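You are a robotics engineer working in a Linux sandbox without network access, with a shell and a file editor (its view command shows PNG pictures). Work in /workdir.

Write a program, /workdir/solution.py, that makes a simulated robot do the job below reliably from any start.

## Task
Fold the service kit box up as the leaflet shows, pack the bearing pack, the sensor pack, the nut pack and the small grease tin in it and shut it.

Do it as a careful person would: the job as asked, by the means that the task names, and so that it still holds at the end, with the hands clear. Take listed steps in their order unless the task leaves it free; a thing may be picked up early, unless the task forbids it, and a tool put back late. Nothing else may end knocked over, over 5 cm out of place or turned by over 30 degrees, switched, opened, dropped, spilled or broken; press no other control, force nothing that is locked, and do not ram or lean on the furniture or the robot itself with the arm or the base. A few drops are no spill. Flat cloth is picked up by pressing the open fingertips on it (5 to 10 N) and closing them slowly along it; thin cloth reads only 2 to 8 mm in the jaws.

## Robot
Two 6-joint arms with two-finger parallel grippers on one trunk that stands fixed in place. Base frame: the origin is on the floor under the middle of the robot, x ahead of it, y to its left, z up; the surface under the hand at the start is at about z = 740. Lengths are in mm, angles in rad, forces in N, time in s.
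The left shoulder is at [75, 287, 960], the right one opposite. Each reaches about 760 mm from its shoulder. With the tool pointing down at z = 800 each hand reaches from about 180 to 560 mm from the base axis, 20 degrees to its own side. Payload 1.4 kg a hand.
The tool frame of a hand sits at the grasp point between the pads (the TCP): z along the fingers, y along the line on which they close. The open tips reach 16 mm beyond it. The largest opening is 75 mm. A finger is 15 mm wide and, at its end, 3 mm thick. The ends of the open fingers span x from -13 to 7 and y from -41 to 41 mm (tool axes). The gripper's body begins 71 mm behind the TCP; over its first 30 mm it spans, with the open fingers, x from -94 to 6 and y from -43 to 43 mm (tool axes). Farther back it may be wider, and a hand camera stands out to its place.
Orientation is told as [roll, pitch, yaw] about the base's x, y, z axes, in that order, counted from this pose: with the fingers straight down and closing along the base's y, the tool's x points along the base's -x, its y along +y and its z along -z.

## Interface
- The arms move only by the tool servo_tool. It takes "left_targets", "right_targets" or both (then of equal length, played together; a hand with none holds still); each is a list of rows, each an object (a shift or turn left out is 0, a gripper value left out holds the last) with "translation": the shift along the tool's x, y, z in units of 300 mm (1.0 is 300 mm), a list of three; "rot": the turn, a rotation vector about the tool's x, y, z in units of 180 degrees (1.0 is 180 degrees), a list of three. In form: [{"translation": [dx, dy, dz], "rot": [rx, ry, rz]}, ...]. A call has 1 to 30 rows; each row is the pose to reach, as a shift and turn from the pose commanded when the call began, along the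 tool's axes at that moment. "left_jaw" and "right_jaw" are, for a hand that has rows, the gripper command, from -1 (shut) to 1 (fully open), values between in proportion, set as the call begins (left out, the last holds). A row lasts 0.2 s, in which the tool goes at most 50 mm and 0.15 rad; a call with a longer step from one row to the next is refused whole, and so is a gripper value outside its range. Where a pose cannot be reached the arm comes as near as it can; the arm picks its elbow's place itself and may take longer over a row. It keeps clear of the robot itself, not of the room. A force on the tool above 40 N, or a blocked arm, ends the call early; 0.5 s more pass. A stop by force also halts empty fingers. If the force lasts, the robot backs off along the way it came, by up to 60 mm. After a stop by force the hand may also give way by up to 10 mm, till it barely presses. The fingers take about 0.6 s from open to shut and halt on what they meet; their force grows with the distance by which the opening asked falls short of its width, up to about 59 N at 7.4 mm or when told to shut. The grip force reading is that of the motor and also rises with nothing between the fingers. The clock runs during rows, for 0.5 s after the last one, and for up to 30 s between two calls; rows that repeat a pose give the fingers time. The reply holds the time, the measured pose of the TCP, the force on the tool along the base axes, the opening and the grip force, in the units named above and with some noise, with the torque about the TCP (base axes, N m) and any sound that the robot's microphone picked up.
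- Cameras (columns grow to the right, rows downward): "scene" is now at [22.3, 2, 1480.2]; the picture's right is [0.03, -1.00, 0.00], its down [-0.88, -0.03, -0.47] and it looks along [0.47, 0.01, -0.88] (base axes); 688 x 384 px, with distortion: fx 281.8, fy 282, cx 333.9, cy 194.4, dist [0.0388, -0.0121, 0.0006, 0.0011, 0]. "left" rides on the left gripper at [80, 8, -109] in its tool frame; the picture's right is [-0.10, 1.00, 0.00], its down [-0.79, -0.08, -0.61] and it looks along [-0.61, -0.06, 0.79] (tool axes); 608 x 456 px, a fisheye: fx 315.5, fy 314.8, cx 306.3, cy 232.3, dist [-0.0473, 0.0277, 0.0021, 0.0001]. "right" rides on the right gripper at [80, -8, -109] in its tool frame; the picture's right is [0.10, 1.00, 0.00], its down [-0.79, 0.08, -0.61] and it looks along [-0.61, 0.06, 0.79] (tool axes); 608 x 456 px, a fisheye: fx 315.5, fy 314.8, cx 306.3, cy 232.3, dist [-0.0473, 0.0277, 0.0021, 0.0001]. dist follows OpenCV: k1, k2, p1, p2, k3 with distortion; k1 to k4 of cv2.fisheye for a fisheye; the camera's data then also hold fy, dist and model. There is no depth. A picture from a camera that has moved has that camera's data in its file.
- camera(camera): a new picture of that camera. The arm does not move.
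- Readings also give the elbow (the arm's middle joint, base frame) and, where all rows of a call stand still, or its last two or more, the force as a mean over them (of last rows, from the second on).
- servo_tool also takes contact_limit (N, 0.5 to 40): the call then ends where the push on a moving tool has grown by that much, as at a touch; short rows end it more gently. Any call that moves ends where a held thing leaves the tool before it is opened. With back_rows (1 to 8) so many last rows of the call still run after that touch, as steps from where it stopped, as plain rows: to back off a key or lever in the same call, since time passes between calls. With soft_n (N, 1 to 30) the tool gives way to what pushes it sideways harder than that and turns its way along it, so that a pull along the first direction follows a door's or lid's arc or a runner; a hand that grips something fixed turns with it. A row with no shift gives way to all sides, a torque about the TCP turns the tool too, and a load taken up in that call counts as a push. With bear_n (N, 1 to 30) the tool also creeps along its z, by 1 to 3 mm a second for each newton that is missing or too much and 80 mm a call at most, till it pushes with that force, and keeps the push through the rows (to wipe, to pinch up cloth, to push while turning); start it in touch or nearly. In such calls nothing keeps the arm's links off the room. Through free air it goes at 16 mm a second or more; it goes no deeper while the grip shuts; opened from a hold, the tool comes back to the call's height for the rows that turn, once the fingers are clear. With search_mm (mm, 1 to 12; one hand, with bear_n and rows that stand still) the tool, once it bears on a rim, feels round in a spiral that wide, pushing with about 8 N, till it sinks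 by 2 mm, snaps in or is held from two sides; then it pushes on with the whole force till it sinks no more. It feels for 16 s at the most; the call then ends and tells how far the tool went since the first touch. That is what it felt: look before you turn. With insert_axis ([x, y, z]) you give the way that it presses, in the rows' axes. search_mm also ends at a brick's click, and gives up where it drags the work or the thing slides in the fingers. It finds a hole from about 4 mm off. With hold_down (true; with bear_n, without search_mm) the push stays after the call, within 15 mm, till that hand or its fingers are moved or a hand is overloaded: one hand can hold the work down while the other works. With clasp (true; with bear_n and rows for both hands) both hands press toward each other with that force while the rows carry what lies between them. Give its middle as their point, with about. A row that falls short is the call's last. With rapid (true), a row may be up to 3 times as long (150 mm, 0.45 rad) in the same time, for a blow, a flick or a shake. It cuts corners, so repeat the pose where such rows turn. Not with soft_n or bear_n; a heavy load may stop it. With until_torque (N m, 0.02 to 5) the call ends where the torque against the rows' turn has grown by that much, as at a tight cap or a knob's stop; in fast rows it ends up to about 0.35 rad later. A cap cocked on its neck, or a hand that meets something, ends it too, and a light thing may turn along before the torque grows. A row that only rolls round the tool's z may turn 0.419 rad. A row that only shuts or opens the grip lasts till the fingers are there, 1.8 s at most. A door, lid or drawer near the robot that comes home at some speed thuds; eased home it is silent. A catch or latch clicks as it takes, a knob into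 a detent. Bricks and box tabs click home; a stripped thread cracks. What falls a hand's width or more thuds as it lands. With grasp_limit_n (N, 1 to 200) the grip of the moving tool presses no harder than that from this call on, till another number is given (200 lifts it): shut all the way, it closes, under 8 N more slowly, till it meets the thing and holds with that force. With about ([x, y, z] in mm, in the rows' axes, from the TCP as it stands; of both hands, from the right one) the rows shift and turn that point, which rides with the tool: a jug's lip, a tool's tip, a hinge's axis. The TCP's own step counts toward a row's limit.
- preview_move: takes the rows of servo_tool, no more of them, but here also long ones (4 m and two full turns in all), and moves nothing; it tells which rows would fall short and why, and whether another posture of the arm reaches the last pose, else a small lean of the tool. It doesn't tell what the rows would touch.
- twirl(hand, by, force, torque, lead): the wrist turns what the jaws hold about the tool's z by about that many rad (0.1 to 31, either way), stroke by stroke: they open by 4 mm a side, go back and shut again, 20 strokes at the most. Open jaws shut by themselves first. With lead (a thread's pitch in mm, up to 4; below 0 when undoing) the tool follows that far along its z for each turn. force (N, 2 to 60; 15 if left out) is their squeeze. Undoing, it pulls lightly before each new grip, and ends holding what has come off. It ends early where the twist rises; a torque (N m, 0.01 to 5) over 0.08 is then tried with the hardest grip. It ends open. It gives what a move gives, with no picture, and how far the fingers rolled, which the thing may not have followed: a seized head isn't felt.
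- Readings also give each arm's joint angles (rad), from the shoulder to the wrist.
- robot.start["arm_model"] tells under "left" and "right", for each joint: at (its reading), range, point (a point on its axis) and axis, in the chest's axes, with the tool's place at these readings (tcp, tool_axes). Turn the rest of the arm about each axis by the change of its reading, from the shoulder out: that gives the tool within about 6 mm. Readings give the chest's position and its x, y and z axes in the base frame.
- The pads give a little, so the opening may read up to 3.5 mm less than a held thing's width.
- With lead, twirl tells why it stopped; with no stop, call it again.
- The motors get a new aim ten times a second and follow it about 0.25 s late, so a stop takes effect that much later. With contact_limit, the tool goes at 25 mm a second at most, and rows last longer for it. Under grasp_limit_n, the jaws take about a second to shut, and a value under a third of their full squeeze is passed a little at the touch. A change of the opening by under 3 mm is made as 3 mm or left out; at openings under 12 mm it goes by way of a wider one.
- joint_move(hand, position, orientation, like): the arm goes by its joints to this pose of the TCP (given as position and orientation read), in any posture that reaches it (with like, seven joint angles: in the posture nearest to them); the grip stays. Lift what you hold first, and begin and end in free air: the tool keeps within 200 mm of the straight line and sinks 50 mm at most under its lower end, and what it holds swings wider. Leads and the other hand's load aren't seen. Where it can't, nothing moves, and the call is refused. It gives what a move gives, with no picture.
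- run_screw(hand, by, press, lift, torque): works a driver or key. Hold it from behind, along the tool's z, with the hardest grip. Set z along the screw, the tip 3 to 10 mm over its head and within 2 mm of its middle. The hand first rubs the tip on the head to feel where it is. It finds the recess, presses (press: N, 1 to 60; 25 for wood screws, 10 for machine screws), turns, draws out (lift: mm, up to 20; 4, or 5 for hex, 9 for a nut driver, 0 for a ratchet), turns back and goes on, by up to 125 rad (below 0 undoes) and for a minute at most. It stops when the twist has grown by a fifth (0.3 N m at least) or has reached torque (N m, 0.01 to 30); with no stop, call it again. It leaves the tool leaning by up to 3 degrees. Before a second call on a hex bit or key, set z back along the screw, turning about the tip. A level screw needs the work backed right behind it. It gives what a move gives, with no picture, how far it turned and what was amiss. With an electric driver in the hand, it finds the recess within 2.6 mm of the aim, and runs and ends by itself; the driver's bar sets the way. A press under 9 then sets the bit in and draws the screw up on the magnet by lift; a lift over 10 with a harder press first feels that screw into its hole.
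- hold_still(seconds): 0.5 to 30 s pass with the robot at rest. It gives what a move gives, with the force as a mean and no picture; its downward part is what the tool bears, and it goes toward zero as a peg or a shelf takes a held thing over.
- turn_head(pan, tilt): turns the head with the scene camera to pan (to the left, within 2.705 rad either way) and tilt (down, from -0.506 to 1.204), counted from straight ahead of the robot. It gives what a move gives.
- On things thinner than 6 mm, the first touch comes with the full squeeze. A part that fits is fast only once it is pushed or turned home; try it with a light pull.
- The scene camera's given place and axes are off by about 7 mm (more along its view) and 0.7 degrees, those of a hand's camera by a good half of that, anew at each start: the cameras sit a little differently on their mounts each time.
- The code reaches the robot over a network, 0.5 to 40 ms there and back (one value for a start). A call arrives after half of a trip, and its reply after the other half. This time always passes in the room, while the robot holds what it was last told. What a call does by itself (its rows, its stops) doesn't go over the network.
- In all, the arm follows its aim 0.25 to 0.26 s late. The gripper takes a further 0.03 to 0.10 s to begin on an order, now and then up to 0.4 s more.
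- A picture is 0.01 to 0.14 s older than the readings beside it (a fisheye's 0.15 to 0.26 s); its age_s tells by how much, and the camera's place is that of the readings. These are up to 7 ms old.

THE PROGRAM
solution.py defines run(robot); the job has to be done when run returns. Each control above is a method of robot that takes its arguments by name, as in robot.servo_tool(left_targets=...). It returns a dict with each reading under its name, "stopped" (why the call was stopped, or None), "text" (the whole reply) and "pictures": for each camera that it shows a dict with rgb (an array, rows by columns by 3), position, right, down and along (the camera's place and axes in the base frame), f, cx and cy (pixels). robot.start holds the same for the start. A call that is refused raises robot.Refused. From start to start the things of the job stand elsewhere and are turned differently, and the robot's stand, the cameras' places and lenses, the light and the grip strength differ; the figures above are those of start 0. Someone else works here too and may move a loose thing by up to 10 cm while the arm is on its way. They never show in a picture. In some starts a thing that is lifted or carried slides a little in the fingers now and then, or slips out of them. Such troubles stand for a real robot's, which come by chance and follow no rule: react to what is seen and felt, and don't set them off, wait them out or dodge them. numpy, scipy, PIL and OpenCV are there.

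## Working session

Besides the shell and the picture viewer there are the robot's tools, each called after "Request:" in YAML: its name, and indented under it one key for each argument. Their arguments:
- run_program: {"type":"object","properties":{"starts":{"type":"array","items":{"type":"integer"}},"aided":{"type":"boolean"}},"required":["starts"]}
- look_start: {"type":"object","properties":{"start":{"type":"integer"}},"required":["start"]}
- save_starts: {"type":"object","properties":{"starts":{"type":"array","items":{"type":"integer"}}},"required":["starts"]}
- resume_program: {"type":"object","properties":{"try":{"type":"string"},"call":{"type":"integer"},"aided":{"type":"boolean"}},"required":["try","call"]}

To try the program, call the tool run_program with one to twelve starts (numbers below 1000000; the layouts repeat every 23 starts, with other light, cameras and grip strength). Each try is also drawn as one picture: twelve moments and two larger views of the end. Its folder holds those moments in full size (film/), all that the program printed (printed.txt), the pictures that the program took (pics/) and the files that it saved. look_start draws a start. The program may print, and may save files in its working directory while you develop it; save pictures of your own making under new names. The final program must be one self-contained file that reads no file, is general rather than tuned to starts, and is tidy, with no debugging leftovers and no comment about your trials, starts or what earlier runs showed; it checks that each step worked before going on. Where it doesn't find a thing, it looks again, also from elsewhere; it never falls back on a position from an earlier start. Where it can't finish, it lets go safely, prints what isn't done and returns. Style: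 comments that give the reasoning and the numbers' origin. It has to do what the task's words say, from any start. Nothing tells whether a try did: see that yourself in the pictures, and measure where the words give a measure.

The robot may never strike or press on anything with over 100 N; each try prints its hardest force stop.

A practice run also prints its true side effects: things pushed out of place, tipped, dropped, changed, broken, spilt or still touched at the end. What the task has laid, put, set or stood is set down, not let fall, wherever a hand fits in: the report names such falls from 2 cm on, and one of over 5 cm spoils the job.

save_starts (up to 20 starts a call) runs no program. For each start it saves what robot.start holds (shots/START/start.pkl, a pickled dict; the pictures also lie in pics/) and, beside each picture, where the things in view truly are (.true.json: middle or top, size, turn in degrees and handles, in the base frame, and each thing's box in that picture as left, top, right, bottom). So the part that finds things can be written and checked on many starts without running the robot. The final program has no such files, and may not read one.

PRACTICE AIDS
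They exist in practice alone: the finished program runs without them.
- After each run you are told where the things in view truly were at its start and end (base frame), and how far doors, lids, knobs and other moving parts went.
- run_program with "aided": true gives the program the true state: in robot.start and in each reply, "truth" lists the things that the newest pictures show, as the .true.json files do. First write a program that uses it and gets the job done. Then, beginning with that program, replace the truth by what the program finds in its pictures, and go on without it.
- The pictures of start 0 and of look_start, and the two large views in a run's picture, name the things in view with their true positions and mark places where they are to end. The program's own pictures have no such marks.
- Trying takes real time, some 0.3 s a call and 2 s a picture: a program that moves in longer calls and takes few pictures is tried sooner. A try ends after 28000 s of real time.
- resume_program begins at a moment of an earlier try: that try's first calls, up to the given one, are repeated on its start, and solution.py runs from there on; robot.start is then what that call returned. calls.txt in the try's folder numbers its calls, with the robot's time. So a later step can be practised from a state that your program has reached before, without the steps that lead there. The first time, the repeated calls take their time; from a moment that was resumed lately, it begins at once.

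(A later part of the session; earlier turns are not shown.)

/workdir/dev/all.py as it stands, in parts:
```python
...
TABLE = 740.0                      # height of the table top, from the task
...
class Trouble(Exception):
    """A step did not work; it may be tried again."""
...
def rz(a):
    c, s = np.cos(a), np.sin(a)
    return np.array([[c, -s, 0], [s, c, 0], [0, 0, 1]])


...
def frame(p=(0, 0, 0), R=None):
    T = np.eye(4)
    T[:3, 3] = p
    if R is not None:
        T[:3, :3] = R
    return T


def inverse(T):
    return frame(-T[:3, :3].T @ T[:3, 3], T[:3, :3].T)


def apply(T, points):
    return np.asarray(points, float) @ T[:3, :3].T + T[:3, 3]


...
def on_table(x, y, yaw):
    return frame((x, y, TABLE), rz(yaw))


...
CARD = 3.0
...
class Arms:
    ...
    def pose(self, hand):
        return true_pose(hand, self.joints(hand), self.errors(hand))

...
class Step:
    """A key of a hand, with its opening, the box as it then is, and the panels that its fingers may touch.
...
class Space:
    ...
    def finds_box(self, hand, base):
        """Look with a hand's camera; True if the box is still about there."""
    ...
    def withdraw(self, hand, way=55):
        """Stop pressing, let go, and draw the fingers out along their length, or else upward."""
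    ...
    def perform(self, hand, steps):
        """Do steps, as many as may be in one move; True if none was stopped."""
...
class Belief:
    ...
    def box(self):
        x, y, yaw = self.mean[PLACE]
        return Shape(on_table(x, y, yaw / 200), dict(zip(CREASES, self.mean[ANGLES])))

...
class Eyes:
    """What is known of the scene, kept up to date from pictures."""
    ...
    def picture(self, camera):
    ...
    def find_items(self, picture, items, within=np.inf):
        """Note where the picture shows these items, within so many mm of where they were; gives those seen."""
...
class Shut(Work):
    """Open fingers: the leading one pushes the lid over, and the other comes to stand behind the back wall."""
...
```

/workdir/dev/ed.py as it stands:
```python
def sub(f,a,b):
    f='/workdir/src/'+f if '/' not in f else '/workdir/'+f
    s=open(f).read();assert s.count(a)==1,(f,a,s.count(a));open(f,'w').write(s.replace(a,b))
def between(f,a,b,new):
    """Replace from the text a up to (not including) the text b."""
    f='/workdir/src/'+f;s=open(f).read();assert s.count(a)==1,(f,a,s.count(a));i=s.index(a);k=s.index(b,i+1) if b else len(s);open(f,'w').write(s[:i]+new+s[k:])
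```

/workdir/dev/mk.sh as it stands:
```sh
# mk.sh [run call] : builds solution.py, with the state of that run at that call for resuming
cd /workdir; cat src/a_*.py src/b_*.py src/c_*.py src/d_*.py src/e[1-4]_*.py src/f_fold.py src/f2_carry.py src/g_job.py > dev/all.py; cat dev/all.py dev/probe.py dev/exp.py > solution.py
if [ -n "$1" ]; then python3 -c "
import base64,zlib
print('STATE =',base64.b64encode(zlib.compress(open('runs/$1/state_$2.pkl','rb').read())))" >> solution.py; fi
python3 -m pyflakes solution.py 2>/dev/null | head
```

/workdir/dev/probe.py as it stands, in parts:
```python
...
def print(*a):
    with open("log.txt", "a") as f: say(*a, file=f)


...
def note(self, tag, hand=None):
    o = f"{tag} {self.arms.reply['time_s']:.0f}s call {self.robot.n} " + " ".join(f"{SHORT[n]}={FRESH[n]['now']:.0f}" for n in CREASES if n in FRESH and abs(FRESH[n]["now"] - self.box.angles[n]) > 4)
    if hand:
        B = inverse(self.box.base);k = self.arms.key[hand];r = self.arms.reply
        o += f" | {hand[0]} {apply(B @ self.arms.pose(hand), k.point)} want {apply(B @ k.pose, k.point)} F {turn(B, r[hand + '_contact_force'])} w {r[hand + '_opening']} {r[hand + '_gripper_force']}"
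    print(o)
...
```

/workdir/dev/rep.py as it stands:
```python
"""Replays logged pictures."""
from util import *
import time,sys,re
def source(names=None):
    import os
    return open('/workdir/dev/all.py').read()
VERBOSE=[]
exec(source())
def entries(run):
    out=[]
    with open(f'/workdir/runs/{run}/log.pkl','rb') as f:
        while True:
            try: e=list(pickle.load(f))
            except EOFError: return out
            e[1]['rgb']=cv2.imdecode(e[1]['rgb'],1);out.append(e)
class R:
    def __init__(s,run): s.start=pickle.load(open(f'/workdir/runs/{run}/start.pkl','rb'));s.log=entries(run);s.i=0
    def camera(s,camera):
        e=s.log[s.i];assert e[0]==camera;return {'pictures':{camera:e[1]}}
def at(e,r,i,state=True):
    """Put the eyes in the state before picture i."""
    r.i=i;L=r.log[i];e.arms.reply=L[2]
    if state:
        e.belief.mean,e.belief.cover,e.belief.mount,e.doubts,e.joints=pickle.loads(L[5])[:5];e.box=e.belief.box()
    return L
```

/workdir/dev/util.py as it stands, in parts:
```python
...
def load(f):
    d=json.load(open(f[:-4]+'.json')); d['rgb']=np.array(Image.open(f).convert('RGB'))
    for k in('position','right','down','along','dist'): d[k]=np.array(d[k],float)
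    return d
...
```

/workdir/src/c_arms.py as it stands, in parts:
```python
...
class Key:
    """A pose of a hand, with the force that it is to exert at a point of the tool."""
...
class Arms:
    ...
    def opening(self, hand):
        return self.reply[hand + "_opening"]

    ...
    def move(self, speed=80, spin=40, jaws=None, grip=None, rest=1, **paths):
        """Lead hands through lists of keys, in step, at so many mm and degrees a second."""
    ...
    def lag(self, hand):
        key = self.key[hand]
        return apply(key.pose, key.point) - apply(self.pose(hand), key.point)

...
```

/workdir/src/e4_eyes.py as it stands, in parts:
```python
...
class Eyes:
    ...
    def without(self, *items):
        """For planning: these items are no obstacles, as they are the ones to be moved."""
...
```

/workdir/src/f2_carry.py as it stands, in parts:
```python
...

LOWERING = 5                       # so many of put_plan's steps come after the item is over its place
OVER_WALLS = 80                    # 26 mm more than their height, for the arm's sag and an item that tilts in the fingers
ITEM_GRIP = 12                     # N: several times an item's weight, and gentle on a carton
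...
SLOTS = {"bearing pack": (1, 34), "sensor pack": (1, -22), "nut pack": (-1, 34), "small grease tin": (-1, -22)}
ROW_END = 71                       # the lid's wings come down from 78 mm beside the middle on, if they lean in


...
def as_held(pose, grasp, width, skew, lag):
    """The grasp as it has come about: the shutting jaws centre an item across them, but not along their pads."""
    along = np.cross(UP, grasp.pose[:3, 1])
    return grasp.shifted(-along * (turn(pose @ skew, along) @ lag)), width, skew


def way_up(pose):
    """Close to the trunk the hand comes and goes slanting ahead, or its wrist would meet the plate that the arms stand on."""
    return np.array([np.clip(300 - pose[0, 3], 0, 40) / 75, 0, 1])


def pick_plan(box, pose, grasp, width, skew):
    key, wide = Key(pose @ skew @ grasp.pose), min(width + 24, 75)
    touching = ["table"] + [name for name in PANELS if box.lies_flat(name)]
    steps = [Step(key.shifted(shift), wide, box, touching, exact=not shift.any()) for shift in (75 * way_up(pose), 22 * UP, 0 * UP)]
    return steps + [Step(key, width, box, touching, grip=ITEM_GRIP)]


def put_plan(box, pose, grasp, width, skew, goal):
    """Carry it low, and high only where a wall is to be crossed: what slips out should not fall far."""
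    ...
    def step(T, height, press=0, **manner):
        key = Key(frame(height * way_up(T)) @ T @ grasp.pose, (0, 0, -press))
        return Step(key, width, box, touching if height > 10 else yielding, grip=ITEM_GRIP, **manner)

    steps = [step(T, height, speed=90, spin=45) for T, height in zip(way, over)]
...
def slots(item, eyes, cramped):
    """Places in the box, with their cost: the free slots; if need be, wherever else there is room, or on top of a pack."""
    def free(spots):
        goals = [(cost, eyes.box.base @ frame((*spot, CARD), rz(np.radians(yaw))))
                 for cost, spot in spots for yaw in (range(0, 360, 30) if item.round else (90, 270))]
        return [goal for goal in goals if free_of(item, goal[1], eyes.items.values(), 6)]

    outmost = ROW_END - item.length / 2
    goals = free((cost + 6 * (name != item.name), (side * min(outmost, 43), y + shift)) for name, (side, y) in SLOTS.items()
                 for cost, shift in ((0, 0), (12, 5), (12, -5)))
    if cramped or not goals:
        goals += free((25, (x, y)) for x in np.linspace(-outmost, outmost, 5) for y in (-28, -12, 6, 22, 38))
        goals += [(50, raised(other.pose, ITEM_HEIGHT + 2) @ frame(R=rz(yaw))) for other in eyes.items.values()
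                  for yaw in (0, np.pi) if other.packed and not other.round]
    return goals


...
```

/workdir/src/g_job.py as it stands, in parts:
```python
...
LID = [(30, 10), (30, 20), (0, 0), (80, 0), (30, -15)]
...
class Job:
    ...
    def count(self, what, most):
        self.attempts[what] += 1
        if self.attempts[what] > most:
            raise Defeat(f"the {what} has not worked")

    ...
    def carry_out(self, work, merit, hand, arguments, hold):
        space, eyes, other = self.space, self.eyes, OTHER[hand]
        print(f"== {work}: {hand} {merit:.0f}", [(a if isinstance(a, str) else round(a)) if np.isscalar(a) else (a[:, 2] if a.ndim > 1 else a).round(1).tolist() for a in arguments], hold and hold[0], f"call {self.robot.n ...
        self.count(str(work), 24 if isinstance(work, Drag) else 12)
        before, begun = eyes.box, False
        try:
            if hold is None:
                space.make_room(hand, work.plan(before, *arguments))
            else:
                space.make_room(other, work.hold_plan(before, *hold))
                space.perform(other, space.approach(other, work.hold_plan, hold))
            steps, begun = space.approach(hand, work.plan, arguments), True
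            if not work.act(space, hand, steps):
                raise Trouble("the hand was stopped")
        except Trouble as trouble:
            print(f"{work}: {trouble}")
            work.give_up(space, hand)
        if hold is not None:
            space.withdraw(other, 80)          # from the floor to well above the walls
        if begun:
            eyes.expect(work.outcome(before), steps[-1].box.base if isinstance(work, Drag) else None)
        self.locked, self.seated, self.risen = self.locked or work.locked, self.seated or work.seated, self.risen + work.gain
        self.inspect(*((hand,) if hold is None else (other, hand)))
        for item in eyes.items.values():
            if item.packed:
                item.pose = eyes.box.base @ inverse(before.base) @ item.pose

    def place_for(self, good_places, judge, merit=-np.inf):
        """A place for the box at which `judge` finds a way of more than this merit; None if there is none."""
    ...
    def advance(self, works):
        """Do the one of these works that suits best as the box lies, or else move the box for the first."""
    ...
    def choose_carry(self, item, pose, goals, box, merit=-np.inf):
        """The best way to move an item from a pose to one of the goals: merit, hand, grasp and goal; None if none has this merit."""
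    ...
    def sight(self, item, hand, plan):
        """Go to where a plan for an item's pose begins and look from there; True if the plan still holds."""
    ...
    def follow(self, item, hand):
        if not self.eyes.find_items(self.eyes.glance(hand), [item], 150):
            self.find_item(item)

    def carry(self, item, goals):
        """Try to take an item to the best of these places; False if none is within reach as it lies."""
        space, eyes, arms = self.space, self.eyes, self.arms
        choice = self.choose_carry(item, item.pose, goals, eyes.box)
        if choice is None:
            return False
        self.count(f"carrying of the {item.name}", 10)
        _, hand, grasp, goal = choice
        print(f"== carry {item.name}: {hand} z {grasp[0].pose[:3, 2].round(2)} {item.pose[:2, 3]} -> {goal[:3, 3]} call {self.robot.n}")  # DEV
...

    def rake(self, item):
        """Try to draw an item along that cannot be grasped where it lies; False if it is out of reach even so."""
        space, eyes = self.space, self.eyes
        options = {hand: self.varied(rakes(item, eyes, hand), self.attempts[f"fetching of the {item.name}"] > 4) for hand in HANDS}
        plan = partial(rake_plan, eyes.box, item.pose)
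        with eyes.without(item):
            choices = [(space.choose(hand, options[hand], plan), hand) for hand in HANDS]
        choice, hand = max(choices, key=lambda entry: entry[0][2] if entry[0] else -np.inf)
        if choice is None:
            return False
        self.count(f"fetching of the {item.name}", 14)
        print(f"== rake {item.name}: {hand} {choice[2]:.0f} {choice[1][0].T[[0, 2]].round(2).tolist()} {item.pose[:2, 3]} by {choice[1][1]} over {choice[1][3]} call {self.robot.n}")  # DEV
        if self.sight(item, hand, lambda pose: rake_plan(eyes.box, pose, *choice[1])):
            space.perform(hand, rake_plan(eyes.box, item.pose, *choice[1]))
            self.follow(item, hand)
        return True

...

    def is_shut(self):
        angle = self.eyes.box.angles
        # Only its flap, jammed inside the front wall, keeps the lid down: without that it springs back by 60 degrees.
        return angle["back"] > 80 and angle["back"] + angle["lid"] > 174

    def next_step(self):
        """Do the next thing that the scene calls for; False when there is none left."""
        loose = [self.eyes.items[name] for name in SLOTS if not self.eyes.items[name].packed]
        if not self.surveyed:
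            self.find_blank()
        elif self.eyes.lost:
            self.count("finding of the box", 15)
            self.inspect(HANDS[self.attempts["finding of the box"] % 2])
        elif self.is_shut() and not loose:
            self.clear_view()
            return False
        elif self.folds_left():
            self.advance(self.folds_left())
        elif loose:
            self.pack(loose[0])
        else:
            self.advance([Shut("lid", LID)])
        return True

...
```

```bash
cd /workdir/dev; cat > _t5.py <<'EOF'
from rep import *
import glob
from collections import Counter
C=Counter();tt=0
for run in sys.argv[1:]:
    r=R(run);e=Eyes(r)
    st=sorted(glob.glob(f'/workdir/runs/{run}/state_*.pkl'))[0];s=pickle.load(open(st,'rb'))
    e.to_leaflet,e.from_edge=(m.astype(np.float32) for m in s['maps']);e.table_colours=s['tc']
    for i,L in enumerate(r.log):
        if i<6 or (L[0]!='scene' and i%3): continue
        at(e,r,i);p=e.picture(L[0]);t0=time.time()
        for n,it in e.items.items():
            T=L[3].get(n)
            if T is None or T['centre'][2]>756: continue
            it.pose=on_table(*T['centre'][:2],0)
            kind='scene' if L[0]=='scene' else 'hand'
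            if e.find_items(p,[it],130):
                d=np.linalg.norm(it.pose[:2,3]-T['centre'][:2]);C[kind,'found']+=1
                if d>12 or it.packed!=(T['centre'][2]>751): C[kind,'bad']+=1;print(run,i+1,L[0],n,round(d),n in L[4],it.packed,T['centre'])
            else: C[kind,'not']+=1
        tt+=time.time()-t0;C['pics']+=1
print(C,tt/C['pics'])
EOF
export OMP_NUM_THREADS=1 OPENBLAS_NUM_THREADS=1; (timeout 550 python3 _t5.py 120_start12{4,6,7,8,9} > /tmp/a.txt 2>&1 &  timeout 550 python3 _t5.py 120_start13{0,1,2,3,4,5} > /tmp/b.txt 2>&1; wait); cat /tmp/a.txt /tmp/b.txt
```

```text
120_start124 28 left nut pack 45 True False [573.0, -173.0, 749.0]
120_start124 28 left small grease tin 15 True False [635.0, -318.0, 749.0]
120_start124 109 left nut pack 34 True True [440.0, 9.0, 752.0]
120_start124 109 left small grease tin 22 True True [341.0, 10.0, 752.0]
120_start128 28 left small grease tin 13 True False [412.0, -221.0, 749.0]
120_start128 46 left bearing pack 13 True False [600.0, -197.0, 749.0]
120_start128 46 left small grease tin 12 True False [412.0, -221.0, 749.0]
120_start128 112 right sensor pack 45 True True [401.0, -60.0, 752.0]
120_start129 70 left nut pack 20 True False [617.0, -90.0, 749.0]
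120_start129 73 left nut pack 14 True False [617.0, -90.0, 749.0]
120_start129 82 left bearing pack 12 True False [577.0, -271.0, 749.0]
Counter({('hand', 'not'): 506, 'pics': 227, ('hand', 'found'): 190, ('scene', 'found'): 150, ('scene', 'not'): 58, ('hand', 'bad'): 11}) 0.3290252370456242
120_start130 9 scene bearing pack 14 True False [614.0, -122.0, 749.0]
120_start130 9 scene sensor pack 13 True False [524.0, -108.0, 749.0]
120_start130 9 scene small grease tin 13 True False [369.0, -261.0, 749.0]
120_start130 10 left bearing pack 14 True False [614.0, -122.0, 749.0]
120_start130 12 scene bearing pack 14 True False [614.0, -122.0, 749.0]
120_start130 12 scene sensor pack 13 True False [524.0, -108.0, 749.0]
120_start130 12 scene small grease tin 13 True False [369.0, -261.0, 749.0]
120_start130 13 right bearing pack 15 True False [614.0, -122.0, 749.0]
120_start130 13 right sensor pack 12 True False [524.0, -108.0, 749.0]
120_start130 16 left bearing pack 16 True False [614.0, -122.0, 749.0]
120_start130 19 right bearing pack 17 True False [614.0, -122.0, 749.0]
120_start130 19 right sensor pack 14 True False [524.0, -108.0, 749.0]
120_start130 19 right small grease tin 16 True False [369.0, -261.0, 749.0]
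120_start130 22 left bearing pack 13 True False [614.0, -122.0, 749.0]
120_start130 25 scene bearing pack 14 True False [614.0, -122.0, 749.0]
120_start130 25 scene sensor pack 15 True False [513.0, -288.0, 749.0]
120_start130 25 scene nut pack 13 True False [489.0, -208.0, 749.0]
120_start130 25 scene small grease tin 13 True False [369.0, -261.0, 749.0]
120_start130 28 scene bearing pack 14 True False [614.0, -122.0, 749.0]
120_start130 28 scene sensor pack 15 True False [513.0, -288.0, 749.0]
120_start130 28 scene nut pack 13 True False [489.0, -208.0, 749.0]
120_start130 28 scene small grease tin 13 True False [369.0, -261.0, 749.0]
120_start130 31 right sensor pack 13 True False [513.0, -288.0, 749.0]
120_start130 37 right sensor pack 22 True False [513.0, -288.0, 749.0]
120_start130 40 right sensor pack 14 True False [513.0, -288.0, 749.0]
120_start130 40 right nut pack 12 True False [489.0, -208.0, 749.0]
120_start130 43 right bearing pack 14 True False [614.0, -122.0, 749.0]
120_start130 43 right nut pack 13 True False [489.0, -208.0, 749.0]
120_start130 46 right bearing pack 16 True False [614.0, -122.0, 749.0]
120_start130 52 right sensor pack 15 True False [513.0, -288.0, 749.0]
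120_start130 52 right nut pack 13 True False [489.0, -208.0, 749.0]
120_start130 55 left bearing pack 16 True False [614.0, -122.0, 749.0]
120_start130 55 left sensor pack 14 True False [513.0, -288.0, 749.0]
120_start130 55 left nut pack 14 True False [489.0, -208.0, 749.0]
120_start130 58 right small grease tin 13 True False [369.0, -261.0, 749.0]
120_start130 61 right bearing pack 17 True False [614.0, -122.0, 749.0]
120_start130 64 left bearing pack 21 True False [614.0, -122.0, 749.0]
120_start130 67 right bearing pack 17 True False [614.0, -122.0, 749.0]
120_start130 67 right small grease tin 14 True False [369.0, -261.0, 749.0]
120_start130 70 left bearing pack 16 True False [614.0, -122.0, 749.0]
120_start130 70 left sensor pack 17 True False [513.0, -288.0, 749.0]
120_start130 70 left nut pack 15 True False [489.0, -208.0, 749.0]
120_start130 73 right bearing pack 15 True False [614.0, -122.0, 749.0]
120_start130 76 scene bearing pack 15 True False [614.0, -122.0, 749.0]
120_start130 76 scene sensor pack 17 True False [513.0, -288.0, 749.0]
120_start130 76 scene nut pack 15 True False [489.0, -208.0, 749.0]
120_start130 76 scene small grease tin 14 True False [369.0, -261.0, 749.0]
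120_start130 79 scene bearing pack 15 True False [614.0, -122.0, 749.0]
120_start130 79 scene sensor pack 17 True False [513.0, -288.0, 749.0]
120_start130 79 scene nut pack 15 True False [489.0, -208.0, 749.0]
120_start130 79 scene small grease tin 15 True False [369.0, -261.0, 749.0]
120_start130 82 scene bearing pack 15 True False [614.0, -122.0, 749.0]
120_start130 82 scene sensor pack 17 True False [513.0, -288.0, 749.0]
120_start130 82 scene nut pack 15 True False [489.0, -208.0, 749.0]
120_start130 82 scene small grease tin 14 True False [369.0, -261.0, 749.0]
120_start130 94 left bearing pack 21 True False [614.0, -122.0, 749.0]
120_start130 94 left small grease tin 17 True False [369.0, -261.0, 749.0]
120_start130 100 right sensor pack 19 True False [513.0, -288.0, 749.0]
120_start130 100 right nut pack 21 True False [489.0, -208.0, 749.0]
120_start130 103 right nut pack 16 True False [489.0, -208.0, 749.0]
120_start130 106 right small grease tin 14 True False [369.0, -261.0, 749.0]
120_start130 109 right sensor pack 15 True True [429.0, 9.0, 752.0]
120_start130 112 left sensor pack 13 True True [429.0, 9.0, 752.0]
120_start131 40 left small grease tin 15 True False [707.0, -70.0, 749.0]
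120_start131 67 left sensor pack 13 True False [484.0, -197.0, 749.0]
120_start131 67 left nut pack 15 True False [402.0, -219.0, 749.0]
120_start131 67 left small grease tin 18 True False [707.0, -70.0, 749.0]
120_start132 73 left sensor pack 22 True False [510.0, -198.0, 749.0]
120_start132 73 left nut pack 17 True False [592.0, -157.0, 749.0]
120_start133 61 left bearing pack 51 True False [442.0, -218.0, 749.0]
120_start133 61 left nut pack 48 True False [301.0, -200.0, 749.0]
120_start134 31 right small grease tin 14 True False [389.0, -230.0, 749.0]
120_start134 43 left sensor pack 13 True False [478.0, -300.0, 749.0]
120_start135 13 right sensor pack 15 True False [617.0, -125.0, 749.0]
120_start135 13 right small grease tin 12 True False [528.0, -126.0, 749.0]
120_start135 28 right sensor pack 12 True False [617.0, -125.0, 749.0]
120_start135 28 right small grease tin 13 True False [528.0, -126.0, 749.0]
120_start135 34 right nut pack 13 True False [374.0, 8.0, 749.0]
120_start135 37 left sensor pack 14 True False [617.0, -125.0, 749.0]
120_start135 38 scene bearing pack 13 True False [404.0, -221.0, 749.0]
120_start135 38 scene sensor pack 13 True False [617.0, -125.0, 749.0]
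120_start135 38 scene small grease tin 12 True False [528.0, -126.0, 749.0]
120_start135 55 left bearing pack 23 True False [404.0, -221.0, 749.0]
120_start135 55 left nut pack 28 True False [491.0, -306.0, 749.0]
120_start135 55 left small grease tin 23 True False [510.0, -207.0, 749.0]
120_start135 61 left sensor pack 12 True False [617.0, -125.0, 749.0]
120_start135 61 left nut pack 17 True False [491.0, -306.0, 749.0]
120_start135 61 left small grease tin 14 True False [510.0, -207.0, 749.0]
120_start135 64 left sensor pack 16 True False [617.0, -125.0, 749.0]
120_start135 64 left nut pack 17 True False [491.0, -306.0, 749.0]
120_start135 64 left small grease tin 16 True False [510.0, -207.0, 749.0]
120_start135 67 scene bearing pack 14 True False [404.0, -221.0, 749.0]
120_start135 67 scene sensor pack 15 True False [617.0, -125.0, 749.0]
120_start135 67 scene nut pack 16 True False [491.0, -306.0, 749.0]
120_start135 67 scene small grease tin 15 True False [510.0, -207.0, 749.0]
120_start135 70 scene bearing pack 14 True False [404.0, -221.0, 749.0]
120_start135 70 scene sensor pack 15 True False [617.0, -125.0, 749.0]
120_start135 70 scene nut pack 16 True False [491.0, -306.0, 749.0]
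120_start135 70 scene small grease tin 15 True False [510.0, -207.0, 749.0]
120_start135 73 scene bearing pack 14 True False [404.0, -221.0, 749.0]
120_start135 73 scene sensor pack 15 True False [617.0, -125.0, 749.0]
120_start135 73 scene nut pack 16 True False [491.0, -306.0, 749.0]
120_start135 73 scene small grease tin 15 True False [510.0, -207.0, 749.0]
120_start135 85 left sensor pack 13 True False [617.0, -125.0, 749.0]
120_start135 91 right nut pack 20 True False [491.0, -306.0, 749.0]
120_start135 91 right small grease tin 15 True False [510.0, -207.0, 749.0]
120_start135 94 right nut pack 15 True False [491.0, -306.0, 749.0]
120_start135 94 right small grease tin 13 True False [510.0, -207.0, 749.0]
120_start135 97 right small grease tin 15 True False [510.0, -207.0, 749.0]
Counter({('hand', 'not'): 561, 'pics': 270, ('hand', 'found'): 252, ('scene', 'found'): 206, ('hand', 'bad'): 68, ('scene', 'not'): 50, ('scene', 'bad'): 41}) 0.34033879085823343
```

```bash
cd /workdir/dev; cat > _e.py <<'EOF'
from ed import *
sub('f2_carry.py','''LOWERING = 5                       # so many of put_plan's steps come after the item is over its place
''','''WAY, DOWN_TO, LET_GO = slice(-5), slice(-5, -2), slice(-2, None)          # the parts of put_plan
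''')
sub('f2_carry.py','''def pick_plan(''','''def held_over(pose, grasp, height, press=0):
    return Key(frame(height * way_up(pose)) @ pose @ grasp.pose, (0, 0, -press))


def pick_plan(''')
sub('f2_carry.py','''        key = Key(frame(height * way_up(T)) @ T @ grasp.pose, (0, 0, -press))
        return Step(key, width, box, touching if height > 10 else yielding, grip=ITEM_GRIP, **manner)
''','''        return Step(held_over(T, grasp, height, press), width, box, touching if height > 10 else yielding, grip=ITEM_GRIP, **manner)
''')
between('g_job.py','''    def carry(self, item, goals):''','''    def rake(self, item):''','''    def watch_items(self, but=None):
        """Someone else may have moved the loose items, by up to 100 mm: those in the head's view are noted anew."""
        loose = [item for item in self.eyes.items.values() if not item.packed and item is not but]
        if loose:
            self.eyes.find_items(self.eyes.picture("scene"), loose, 130)

    def set_down(self, item, hand, grasp, goal, planned_for):
        """Lower an item that is held over its goal, and let go. Where that place is gone, it goes back to where it lay."""
        space, eyes, arms = self.space, self.eyes, self.arms

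        def do(part):
            return space.perform(hand, put_plan(eyes.box, item.pose, *grasp, goal)[part])

        free = True
        if goal[2, 3] > TABLE:
            free = space.finds_box(hand, planned_for)
            over, goal = goal, eyes.box.base @ inverse(planned_for) @ goal
        else:
            over = goal
        # On another item the hand stays 18 mm too high; an item that has slid in the fingers accounts for half of that.
        if not (free and do(DOWN_TO) and arms.lag(hand)[2] > -11):
            eyes.note("blocked", hand)  # DEV
            print(f"{item.name}: its place is not free")
            goal = item.pose
            arms.move(**{hand: [held_over(pose, grasp[0], OVER_WALLS) for pose in (over, goal)]})
            do(DOWN_TO)
        eyes.note("down", hand)  # DEV
        if not do(LET_GO):
            raise Trouble("it is not set down")
        item.pose = goal

    def carry(self, item, goals):
        """Try to take an item to the best of these places; False if none is within reach as it lies."""
        space, eyes, arms = self.space, self.eyes, self.arms
        choice = self.choose_carry(item, item.pose, goals, eyes.box)
        if choice is None:
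            return False
        self.count(f"carrying of the {item.name}", 10)
        _, hand, grasp, goal = choice
        print(f"== carry {item.name}: {hand} z {grasp[0].pose[:3, 2].round(2)} {item.pose[:2, 3]} -> {goal[:3, 3]} call {self.robot.n}")  # DEV
        planned_for = eyes.box.base
        try:
            if not self.sight(item, hand, lambda pose: pick_plan(eyes.box, pose, *grasp) + put_plan(eyes.box, pose, *grasp, goal)):
                return True
            arms.carrying = space.perform(hand, pick_plan(eyes.box, item.pose, *grasp))
            eyes.note("grasp", hand)  # DEV
            grasp = as_held(item.pose, *grasp, arms.lag(hand))
            if not arms.carrying or abs(arms.opening(hand) - grasp[1]) > 7 or not space.perform(hand, put_plan(eyes.box, item.pose, *grasp, goal)[WAY]):
                raise Trouble("it is not held")
            self.set_down(item, hand, grasp, goal, planned_for)
        except Trouble as trouble:
            print(f"{item.name}: {trouble}")
            space.withdraw(hand, 90)
        arms.carrying = False
        self.follow(item, hand)
        self.watch_items(but=item)
        return True

''')
sub('g_job.py','''                item.pose = eyes.box.base @ inverse(before.base) @ item.pose
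''','''                item.pose = eyes.box.base @ inverse(before.base) @ item.pose
        self.watch_items()
''')
EOF
python3 _e.py; cat ed.py; grep -n "def move" -A28 ../src/c_arms.py | head -40; grep -n "def rake" -B6 ../src/g_job.py; grep -h -B3 -A6 "left the tool" ../runs/120_start13[25]/log.txt | cut -c1-200
```

```text
def sub(f,a,b):
    f='/workdir/src/'+f if '/' not in f else '/workdir/'+f
    s=open(f).read();assert s.count(a)==1,(f,a,s.count(a));open(f,'w').write(s.replace(a,b))
def between(f,a,b,new):
    """Replace from the text a up to (not including) the text b."""
    f='/workdir/src/'+f;s=open(f).read();assert s.count(a)==1,(f,a,s.count(a));i=s.index(a);k=s.index(b,i+1) if b else len(s);open(f,'w').write(s[:i]+new+s[k:])
72:    def move(self, speed=80, spin=40, jaws=None, grip=None, rest=1, **paths):
73-        """Lead hands through lists of keys, in step, at so many mm and degrees a second."""
74-        paths = {hand: [self.aim(hand)] + (keys if isinstance(keys, list) else [keys]) for hand, keys in paths.items()}
75-        rows = {hand: [] for hand in paths}
76-        for i in range(max(len(keys) for keys in paths.values()) - 1):
77-            legs = {hand: (keys[min(i, len(keys) - 1)], keys[min(i + 1, len(keys) - 1)]) for hand, keys in paths.items()}
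78-            count = 1
79-            for a, b in legs.values():
80-                way = np.linalg.norm(apply(a.pose, b.point) - apply(b.pose, b.point))
81-                angle = np.degrees(separation(a.pose, b.pose)[1])
82-                # Forces change by 4 N a row at most, so that nothing is struck.
83-                count = max(count, way / (speed * ROW_TIME), angle / (spin * ROW_TIME), np.linalg.norm(a.force - b.force) / 4)
84-            for hand, (a, b) in legs.items():
85-                for s in np.linspace(0, 1, int(np.ceil(count)) + 1)[1:]:
86-                    q, room = self.joints_for(hand, blend(a.pose, b.pose, s, b.point))
87-                    if room < 0:
88-                        raise Trouble(f"a pose is out of the {hand} arm's reach")
89-                    torques = (1 - s) * joint_torques(hand, q, a.force, a.point) + s * joint_torques(hand, q, b.force, b.point)
90-                    rows[hand].append((q, torques / STIFFNESS + self.trim[hand]))
91-        for hand, keys in paths.items():
92-            self.key[hand] = keys[-1]
93-        return self.play_rows(rows, jaws, grip, rest)
94-
95-    def lag(self, hand):
96-        key = self.key[hand]
97-        return apply(key.pose, key.point) - apply(self.pose(hand), key.point)
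98-
99-    def settle(self, hand, tries=3):
100-        """Aim past the key by what the hand lags behind it, so that it gets there against friction and light loads."""
--
115:    def move_joints(self, hand, path, jaws=None):
116-        """Go through free air along a line of joint angles."""
117-        rows = []
118-        for a, b in zip([self.goal[hand]] + path[:-1], path):
119-            count = int(max(abs(b - a).max() / 0.1, separation(forward(hand, a), forward(hand, b))[0] / 32)) + 1
120-            rows += [(a + (b - a) * s, np.zeros(6)) for s in np.linspace(0, 1, count + 1)[1:]]
121-        self.key[hand], self.trim[hand] = Key(true_pose(hand, path[-1], self.errors(hand))), np.zeros(6)
122-        return self.play_rows({hand: rows}, jaws, None, 2)
123-
124-    def play_rows(self, rows, jaws, grip, rest):
328-            space.withdraw(hand, 90)
329-        arms.carrying = False
330-        self.follow(item, hand)
331-        self.watch_items(but=item)
332-        return True
333-
334:    def rake(self, item):
-- carry call 182 442s real 653s box [366.2 370.9  33.7]
== carry bearing pack: right z [ 0.  0. -1.] [ 408.2 -176. ] -> [ 400. -220.  740.] call 182
grasp 474s call 189  | r [-267.  -482.     3.5] want [-266.9 -481.7    3.6] F [ 0.8 -0.3  0.1] w 39.8 16.4
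STOP stopped in row 13 (right hand): the held thing left the tool; the commanded pose is now the measured one []
bearing pack: it is not held
-- carry call 193 481s real 677s box [365.9 371.2  33.6]
== carry small grease tin: right z [ 0.  0. -1.] [ 298.7 -138.2] -> [ 300. -200.  740.] call 193
grasp 495s call 201  | r [-336.8 -387.2    3.4] want [-336.5 -387.6    3.6] F [ 0.  -0.1 -0.4] w 42.1 11.2
-- carry call 211 506s real 697s box [365.8 371.1  33.6]
== carry sensor pack: right z [-0.  -0.3 -1. ] [289.3  -6.7] -> [ 520. -200.  740.] call 211
--
-- carry call 685 1438s real 1864s box [407.8  47.6 -11.2]
== carry small grease tin: right z [ 0.   0.5 -0.9] [ 516.  -201.1] -> [456.6  72.6 743. ] call 685
grasp 1450s call 692  | r [ 163.4 -219.9    5.4] want [ 161.4 -222.2    5. ] F [-0.6 -1.3  1.7] w 41.7 11.9
STOP stopped in row 10 (right hand): the held thing left the tool; the commanded pose is now the measured one []
small grease tin: it is not held
-- carry call 696 1458s real 1883s box [407.6  47.7 -11.2]
== carry small grease tin: right z [-0.2  0.4 -0.9] [ 504.  -150.4] -> [456.4  72.6 743. ] call 696
grasp 1471s call 704  | r [ 139.3 -173.1    5.1] want [ 136.7 -173.9    5. ] F [-0.7 -0.5  1.3] w 42.1 9.5
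-- advance call 715 1486s real 1915s box [408.2  47.4 -11.1]
== shut of the lid: left 35 [1, -12] 0 call 715
```

```bash
cd /workdir/dev; cat > _e.py <<'EOF'
from ed import *
between('g_job.py','''    def set_down(self''','''    def carry(self''','''    def set_down(self, item, hand, grasp, goal, planned_for):
        """Lower an item that is held over its goal, and let go. Where that place is gone, it goes back to where it lay."""
        space, eyes, arms = self.space, self.eyes, self.arms

        def do(part, place):
            if not space.perform(hand, put_plan(eyes.box, item.pose, *grasp, place)[part]):
                raise Trouble("it is not set down")

        place = goal
        if goal[2, 3] > TABLE:
            place = eyes.box.base @ inverse(planned_for) @ goal if space.finds_box(hand, planned_for) else None
        if place is not None:
            do(DOWN_TO, place)
            eyes.note("down", hand)  # DEV
        # On another item the hand stays 18 mm too high; an item that has slid in the fingers accounts for half of that.
        if place is None or arms.lag(hand)[2] < -11:
            print(f"{item.name}: its place is gone")
            place = item.pose
            arms.move(**{hand: [held_over(pose, grasp[0], OVER_WALLS) for pose in (goal, place)]})
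            do(DOWN_TO, place)
        do(LET_GO, place)
        item.pose = place

''')
EOF
python3 _e.py; cat _t.py; grep -h -B1 "left the tool" ../runs/1[012]*/log.txt | grep -A1 "^grasp" | grep STOP | cut -c1-40 | sort | uniq -c
```

```text
from off import *
import glob,re,os
for d in sorted(glob.glob('/workdir/runs/118_*')):
    run=os.path.basename(d)
    if run[:3] not in ('118',): continue
    m=re.findall(r'== shut of the lid.*call (\d+)',open(d+'/log.txt').read())
    if not m: continue
    s=pickle.load(open(f'{d}/state_{m[0]}.pkl','rb'));T=s['truth'];j=load(run,m[0])
    b=T['service kit box'];B=inverse(on_table(*b['centre'][:2],np.radians(b['yaw'])));E=inverse(j.eyes.box.base)
    o=run[-4:]
    for k,it in j.eyes.items.items():
        t=apply(B,T[k]['centre'])[:2];e=apply(E,it.pose[:3,3])[:2]
        rim=apply(E@it.pose,it.rim(0))
        o+=f' | {k[:2]} {t[0]:3.0f} {t[1]:3.0f} e{e[0]-t[0]:2.0f} {e[1]-t[1]:2.0f} X{abs(rim[:,0]).max():.0f} Y{rim[:,1].min():3.0f}'
    print(o,f"w {T['wing-']['now']:.0f} {T['wing+']['now']:.0f}")
      1 STOP stopped in row 10 (right hand): the
      2 STOP stopped in row 13 (right hand): the
      1 STOP stopped in row 14 (right hand): the
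      1 STOP stopped in row 16 (right hand): the
      1 STOP stopped in row 25 (left hand): the 
      1 STOP stopped in row 5 (right hand): the 
      2 STOP stopped in row 6 (right hand): the 
      1 STOP stopped in row 7 (right hand): the 
      1 STOP stopped in row 8 (right hand): the 
```

```bash
cd /workdir/dev; sh mk.sh; cd /workdir/dev; sed -i "s/118/120/g" _t.py; export OMP_NUM_THREADS=1 OPENBLAS_NUM_THREADS=1; python3 _t.py; grep -n "^class Shut" -A135 ../src/f_fold.py | cut -d- -f2-
```

```text
t124 | be -41  33 e-2 -2 X76 Y 11 | se  36 -23 e-2 -1 X69 Y-42 | nu  41  27 e-0 -0 X69 Y  7 | sm -44 -23 e-0 -1 X66 Y-45 w 95 86
t126 | be -40  32 e 0 -0 X72 Y 11 | se  34 -22 e-1 -0 X68 Y-40 | nu -46 -22 e-0 -1 X74 Y-43 | sm  40  35 e-1 -1 X61 Y 12 w 95 91
t127 | be -41  32 e-1 -1 X75 Y 11 | se  34 -22 e-1 -2 X68 Y-41 | nu -46 -22 e 1 -1 X73 Y-43 | sm  39  34 e-0  0 X60 Y 13 w 94 93
t128 | be -40  31 e-1  2 X74 Y 12 | se -38 -22 e-1  1 X74 Y-39 | nu  41 -23 e-2  3 X67 Y-41 | sm  40  34 e 1 -0 X62 Y 13 w 94 89
t129 | be -41  32 e-1 -0 X74 Y 11 | se  36 -23 e-1 -0 X70 Y-41 | nu -46 -22 e-1 -1 X75 Y-43 | sm  40  31 e-1  2 X61 Y 11 w 95 96
t130 | be -40  31 e 1 -1 X72 Y 10 | se  33 -24 e-1 -0 X67 Y-43 | nu -42 -21 e-0 -1 X70 Y-42 | sm  39  30 e 0 -0 X61 Y  8 w 97 88
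t131 | be -42  33 e-2 -0 X77 Y 12 | se  33 -24 e-1  0 X67 Y-42 | nu -45 -23 e-1 -1 X73 Y-44 | sm  40  33 e 0  1 X62 Y 13 w 96 89
t132 | be -39  32 e 1 -0 X71 Y 12 | se  37 -22 e 0 -1 X72 Y-41 | nu -46 -23 e-0 -1 X74 Y-45 | sm  43  33 e-1  0 X64 Y 12 w 94 93
t133 | be -40  32 e 0  0 X73 Y 12 | se  34 -22 e-0 -2 X69 Y-42 | nu -46 -21 e 0 -2 X74 Y-43 | sm  37  31 e 1 -1 X59 Y  9 w 96 91
t134 | be -38  35 e-1 -1 X73 Y 14 | se  36 -23 e-2 -1 X69 Y-42 | nu -42 -23 e 0 -0 X70 Y-43 | sm  42  32 e-1  0 X63 Y 11 w 97 92
t135 | be -41  33 e-0 -0 X74 Y 13 | se -39 -23 e 0 -0 X74 Y-41 | nu  39 -21 e-1 -1 X66 Y-42 | sm  43  39 e 0 -0 X64 Y 17 w 94 97
518:class Shut(Work):
    """Open fingers: the leading one pushes the lid over, and the other comes to stand behind the back wall."""
    LATE = 8                       # so many of its last steps come after the other hand has left the front wall
    pressed_home = False

    def options(self, eyes, box):
        return [(abs(lean) / 3, (sign, lean)) for sign in (1, -1) for lean in (0, -12, 12, -24, 24)]

    def plan(self, box, sign, lean):
        upright, half, corner = box.but({"back": 90}), 35, -6 * np.sign(lean)
        # The rear fingertip comes to stay 2 mm behind the wall and 18 mm under the hinge.
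        C, behind = box.crease("back"), apply(upright.crease("lid"), (-18, 0, -CARD / 2 - 2))

        def tilted(tilt):
            return C[:3, :3] @ across(90 - tilt, sign, lean)

        def step(angle, tilt=None, press=0.0):
            shape = upright.but({"lid": angle, "flap": box.angles["flap"] if angle < 66 else 100})
            lid = shape.crease("lid", fold=angle)
            point, radius = (corner, -sign * half, TIP), 55
            if tilt is None:
                rear = apply(inverse(lid), behind)
                radius = rear[0] + np.sqrt(4 * half ** 2 - (rear[2] + CARD / 2) ** 2)
                tilt = 90 - angle + np.degrees(np.arcsin((rear[2] + CARD / 2) / (2 * half)))
            key = key_at(np.eye(4), apply(lid, (radius, 0, -CARD / 2)), tilted(tilt), point, press * lid[:3, 2])
            return Step(key, 2 * half, shape, ["lid", "back"], speed=35, exact=not press)

        def astride(back):
            share = (back - box.angles["back"]) / (91 - box.angles["back"])
            shape = box.but({"back": back, "lid": box.angles["lid"] + 9 * share})
            lid = shape.crease("lid", fold=shape.angles["lid"])
            key = key_at(np.eye(4), apply(lid, (14, 0, -CARD / 2)), tilted(54), (corner, -sign * 14, TIP), 4.5 * share * unit(lid[:3, 2] - C[:3, 0]))
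            return Step(key, 28, shape, ["back", "lid"], speed=25)

        if box.angles["lid"] < 45:
            steps = push_plan(box, "back", 90, 0, tilted(32), -sign * half)
            steps += [push(upright.but({"lid": max(box.angles["lid"], 15)}), "lid", 0, tilted(32), 1.0, -sign * half), step(30, 32), step(45, 36)]
        else:
            # A lid that has sprung open again keeps most of its fold, and would shut too early under such a push. So
            # the fingers push astride its hinge; they must not slide there, or their friction lifts the box.
            steps = [astride(back) for back in stages(box.angles["back"], 90, 12)]
            beside = Step(steps[0].key.shifted(17 * C[:3, 0]), 28, box, exact=True)
            steps = [drawn_out(beside, 50), beside] + steps
            for opening, force in ((28, 5), (50, 5), (70, 3)):
                key = key_at(np.eye(4), behind + 3 * UP, tilted(54), (corner, sign * opening / 2, TIP), -force * C[:3, 0])
                steps.append(Step(key, opening, upright, ["back", "lid"], speed=25))
        steps += [step(58), step(69), step(73), step(77), step(83), step(90), step(90, press=8), step(90)]
        return steps + [drawn_out(steps[-1], 100)]

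    def holds(self, eyes, box, steps, hand):
        steps = steps[:-self.LATE][-3:]
        return [(abs(lean) / 2 + abs(along) / 10 + abs(elevation - 42), (along, sign, lean, elevation, [step.box for step in steps[1:]]))
                for along in (0, -30, 30) for sign in (1, -1) for lean in (0, -15, 15) for elevation in (42, 35)], steps

    def hold_plan(self, box, along, sign, lean, elevation, boxes):
        """Slightly open fingers astride the front wall's upper edge: one presses on its top, one backs its face."""
        C, touching, half = box.crease("front", along), with_children("front"), 5
        key = key_at(C, (2 - 2 * half * sin(elevation), 0, 53), across(elevation, sign, lean), (-6 * np.sign(lean), -sign * half, TIP))
        beside, above = (Step(key.shifted(turn(C, shift)), 2 * half, box, touching, speed=25) for shift in ((10, 0, 4), (0, 0, 3)))
        return [drawn_out(beside, 45), beside, above] + [Step(key.pushing((0, 0, -12)), 2 * half, later, touching, speed=25) for later in boxes]

    def tuck_plan(self, box, along, sign, lean):
        """Shut fingertips on the flap's face draw the lid down, and bend the flap in before it meets the front wall."""
        back, start = box.angles["back"], box.angles["flap"]
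        high = 180 - back - box.angles["lid"]

        def step(slope, angle, dip, radius=30):
            shape = box.but({"back": 89, "lid": 91 - slope, "flap": angle}) if angle > start else box
            F = shape.crease("flap", along, angle)
            R = box.crease("front")[:3, :3] @ across(dip, sign, lean)
            key = against(key_at(np.eye(4), apply(F, (radius, 0, 0)), R), -F[:3, 2], shape, ["flap"])
            return Step(key, 0, shape, ["flap", "lid"] + with_children("front"), speed=20, exact=True)

        steps = [step(high, start, 42), step(high, 85, 38), step(high, 104, 34), step(21, 104, 34), step(17, 104, 34), step(13, 102, 34, 27)]
        away = Step(steps[-1].key.shifted(turn(box.base, (0, -22, 6))), 0, steps[-1].box, ["flap"])
        return [drawn_out(steps[0], 50), drawn_out(steps[0], 10)] + steps + [away, drawn_out(away, 50)]

    def act(self, space, hand, steps):
        arms, eyes, other = space.arms, space.eyes, OTHER[hand]
        early, late = steps[:-self.LATE], steps[-self.LATE:]
        if not space.perform(hand, early):
            return False
        space.withdraw(other)
        eyes.expect({"back": (90, 2), "lid": (59, 4), "flap": (eyes.box.angles["flap"], 4)})
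        space.confirm(other, steps[0].box.base)
        options = [(abs(lean) / 2 + abs(along) / 10, (along, sign, lean)) for along in (0, -20, 20) for sign in (1, -1) for lean in (0, -15, 15)]
        choice = space.choose(other, options, partial(self.tuck_plan, eyes.box), space.swept(hand, early[-1:] + late[:3]))
        if choice is None:
            raise Trouble("the flap cannot be reached")
        tuck = space.approach(other, self.tuck_plan, choice[1])
        space.perform(other, tuck[:5])
        for lid, finger in zip(late[:3], tuck[5:8]):
            arms.move(20, **{hand: lid.key, other: finger.key})
            arms.settle(hand)
            arms.settle(other)
            eyes.note("in", other)  # DEV
        space.perform(hand, late[3:4])
        space.perform(other, tuck[-2:])
        eyes.expect({"back": (88, 2), "lid": (85, 4), "flap": (90, 20)})
        eyes.glance(other)
        space.withdraw(other, 40)
        space.confirm(other, steps[0].box.base)
        # Outside the wall the flap would have sprung back to under 70 degrees.
        if eyes.box.angles["flap"] < 73:
            raise Trouble("the flap has missed the box")
        self.pressed_home = space.perform(hand, late[4:])
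        return self.pressed_home

    def give_up(self, space, hand):
        """The lid follows the hand as it springs open, and comes to rest only when the hand is well away."""
        space.withdraw(hand)
        with suppress(Trouble):
            space.park(hand)

    def outcome(self, box):
        if not self.pressed_home:
            return {"back": (54, 15), "lid": (50, 20), "flap": (68, 10)}
        return {"back": (88, 3), "lid": (92, 12), "flap": (88, 3)}
```

```bash
cd /workdir/dev; cat > _e.py <<'EOF'
from ed import *
sub('f2_carry.py','''ROW_END = 71                       # the lid's wings come down from 78 mm beside the middle on, if they lean in
''','''# What is left of the floor between the lid's wings, if they lean in, and between its flap and the back wall.
FREE_FLOOR = np.array([(-78, -54), (78, 70)])
ROW_END = 69                       # leaves 9 mm of that: an item is set down within about 5 mm
''')
sub('f2_carry.py','''if other.packed and not other.round]''','''if other.packed and not other.round and other is not item]''')
sub('g_job.py','''    def is_shut(self):''','''    def rearrange(self, item):
        """Try to move a packed item that lies in the lid's way, as after a slip; False if there is no need, or no way."""
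        rim = apply(inverse(self.eyes.box.base) @ item.pose, item.rim(0))[:, :2]
        if np.all(rim == rim.clip(*FREE_FLOOR)) or self.attempts[f"rearranging of the {item.name}"] >= 3:
            return False
        self.attempts[f"rearranging of the {item.name}"] += 1
        return self.carry(item, slots(item, self.eyes, False))

    def is_shut(self):''')
sub('g_job.py','''        else:
            self.advance([Shut("lid", LID)])''','''        elif not any(self.rearrange(item) for item in self.eyes.items.values()):
            self.advance([Shut("lid", LID)])''')
sub('g_job.py','''self.count(f"carrying of the {item.name}", 10)''','''self.count(f"carrying of the {item.name}", 14)''')
EOF
python3 _e.py; grep -n "^-- carry\|== carry" ../runs/120_start133/log.txt | tail -8
cat > exp.py <<'EOF'
STOP_AT = None
_slots = slots; USED = Counter()
def slots(item, eyes, cramped):
    USED[item.name] += 1
    if item.name == "bearing pack" and USED[item.name] == 1:
        return [(0, eyes.box.base @ frame((48, 28, CARD), rz(np.radians(y)))) for y in (65, 245)]
    if item.name == "sensor pack" and USED[item.name] == 1:
        return [(0, frame(eyes.items["small grease tin"].pose[:3, 3], rz(np.radians(y)))) for y in (0, 90, 180, 270)]
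    return _slots(item, eyes, cramped)
_cc = Job.choose_carry
def cc(self, item, *a):
    if item.name == "sensor pack" and USED[item.name] == 1:
        with self.eyes.without(self.eyes.items["small grease tin"]):
            return _cc(self, item, *a)
    return _cc(self, item, *a)
Job.choose_carry = cc
EOF
grep -n "def without" -B1 -A14 ../src/e4_eyes.py
```

```text
145:-- carry call 746 1534s real 1997s box [405.8  26.   10.2]
146:== carry bearing pack: right z [ 0.  0. -1.] [ 436.  -222.4] -> [362.4  52.8 743. ] call 746
148:-- carry call 764 1566s real 2028s box [406.8  26.3  10.1]
149:== carry sensor pack: right z [ 0.   0.3 -1. ] [ 396.2 -321.1] -> [446.1  10.9 743. ] call 764
151:-- carry call 782 1598s real 2064s box [407.2  25.6   9.9]
152:== carry nut pack: right z [ 0.  0. -1.] [ 295.1 -202.4] -> [368.7  -3.5 743. ] call 782
154:-- carry call 800 1626s real 2098s box [407.4  25.1   9.8]
155:== carry small grease tin: right z [-0.2  0.4 -0.9] [ 533.1 -173.6] -> [444.   65.9 743. ] call 800
31-    @contextmanager
32:    def without(self, *items):
33-        """For planning: these items are no obstacles, as they are the ones to be moved."""
34-        poses = [item.pose for item in items]
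35-        for item in items:
36-            item.pose = None
37-        yield
38-        for item, pose in zip(items, poses):
39-            item.pose = pose
40-
41-    def other_gaps(self, balls):
42-        gaps = np.hypot(on_map(self.to_leaflet, balls), np.maximum(balls[:, 2] - TABLE - LEAFLET_HEIGHT, 0)) - balls[:, 3] - 8
43-        low = balls[:, 2] - balls[:, 3] < TABLE + ITEM_HEIGHT + 25
44-        for item in self.items.values() if low.any() else ():
45-            if item.pose is not None:
46-                gaps[low] = np.minimum(gaps[low], item.gaps(balls[low]))
```

```bash
cd /workdir; sh dev/mk.sh 120_start133 746
```

```text
(no output)
```

Request:
resume_program:
  try: "120_start133"
  call: 746
  aided: true

```text
start 133: the program ran to its end; ended at 1852 s after 219 calls; force stops 0; side effects: none; picture: runs/121_start133/film.png
truly, at the start (base frame, mm): service kit box middle [402.0, 145.0, 741.0], turned -36.0 degrees; bearing pack middle [445.0, -81.0, 749.0], turned 31.0 degrees; service kit box inside top [403.0, 147.0, 743.0], turned -36.0 degrees; sensor pack middle [310.0, -74.0, 749.0], turned -89.0 degrees; nut pack middle [347.0, -147.0, 749.0], turned -134.0 degrees; small grease tin middle [538.0, -173.0, 749.0], turned 74.0 degrees; service kit box left front ear middle [247.0, 130.0, 741.0], turned to -0.0 degrees (shut 90.0, open 0.0); service kit box front wall middle [343.0, 62.0, 741.0], turned to -0.0 degrees (shut 90.0, open 0.0); service kit box wall top middle [326.0, 39.0, 741.0], turned to -0.0 degrees (shut 90.0, open 0.0); service kit box left side middle [307.0, 214.0, 741.0], turned to 0.0 degrees (shut 90.0, open 0.0); service kit box inner wall middle [309.0, 16.0, 741.0], turned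 to -0.0 degrees (shut 90.0, open 0.0); service kit box right front ear middle [438.0, -6.0, 741.0], turned to -0.0 degrees (shut 90.0, open 0.0); service kit box left back ear middle [366.0, 296.0, 741.0], turned to 0.0 degrees (shut 90.0, open 0.0); service kit box back wall middle [462.0, 228.0, 741.0], turned to -0.0 degrees (shut 90.0, open 0.0); service kit box right side middle [497.0, 77.0, 741.0], turned to 0.0 degrees (shut 90.0, open 0.0); service kit box right back ear middle [556.0, 160.0, 741.0], turned to 0.0 degrees (shut 90.0, open 0.0)
truly, at the end (base frame, mm): service kit box middle [411.0, -39.0, 741.0], turned -9.0 degrees; service kit box inside top [411.0, -37.0, 743.0], turned -9.0 degrees; service kit box wall top middle [399.0, -111.0, 793.0], turned to 89.0 degrees (shut 90.0, open 0.0); service kit box front wall middle [398.0, -115.0, 767.0], turned to 89.4 degrees (shut 90.0, open 0.0); service kit box inner wall middle [400.0, -108.0, 768.0], turned to 90.2 degrees (shut 90.0, open 0.0); service kit box lid flap middle [400.0, -103.0, 773.0], turned to 87.6 degrees (shut 90.0, open 0.0)
truly, parts that move: service kit box left front ear turns from 90 (shut) to 0 (open) degrees: -0 at the start, -25.6 to 149.6 on the way, 89.6 at the end; service kit box front wall turns from 90 (shut) to 0 (open) degrees: -0 at the start, -0.7 to 90.7 on the way, 89.4 at the end; service kit box wall top turns from 90 (shut) to 0 (open) degrees: -0 at the start, -0 to 90.4 on the way, 89 at the end; service kit box left side turns from 90 (shut) to 0 (open) degrees: 0 at the start, 0 to 147 on the way, 89.6 at the end; service kit box inner wall turns from 90 (shut) to 0 (open) degrees: -0 at the start, -0 to 120.9 on the way, 90.2 at the end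; service kit box right front ear turns from 90 (shut) to 0 (open) degrees: -0 at the start, -5.6 to 148.9 on the way, 89.6 at the end; service kit box left back ear turns from 90 (shut) to 0 (open) degrees: 0 at the start, -26 to 149.3 on the way, 89.4 at the end; service kit box back wall turns from 90 (shut) to 0 (open) degrees: -0 at the start, -1.1 to 90.5 on the way, 87.5 at the end
DONE
end call 965 1852s real 350s cpu 9s
```

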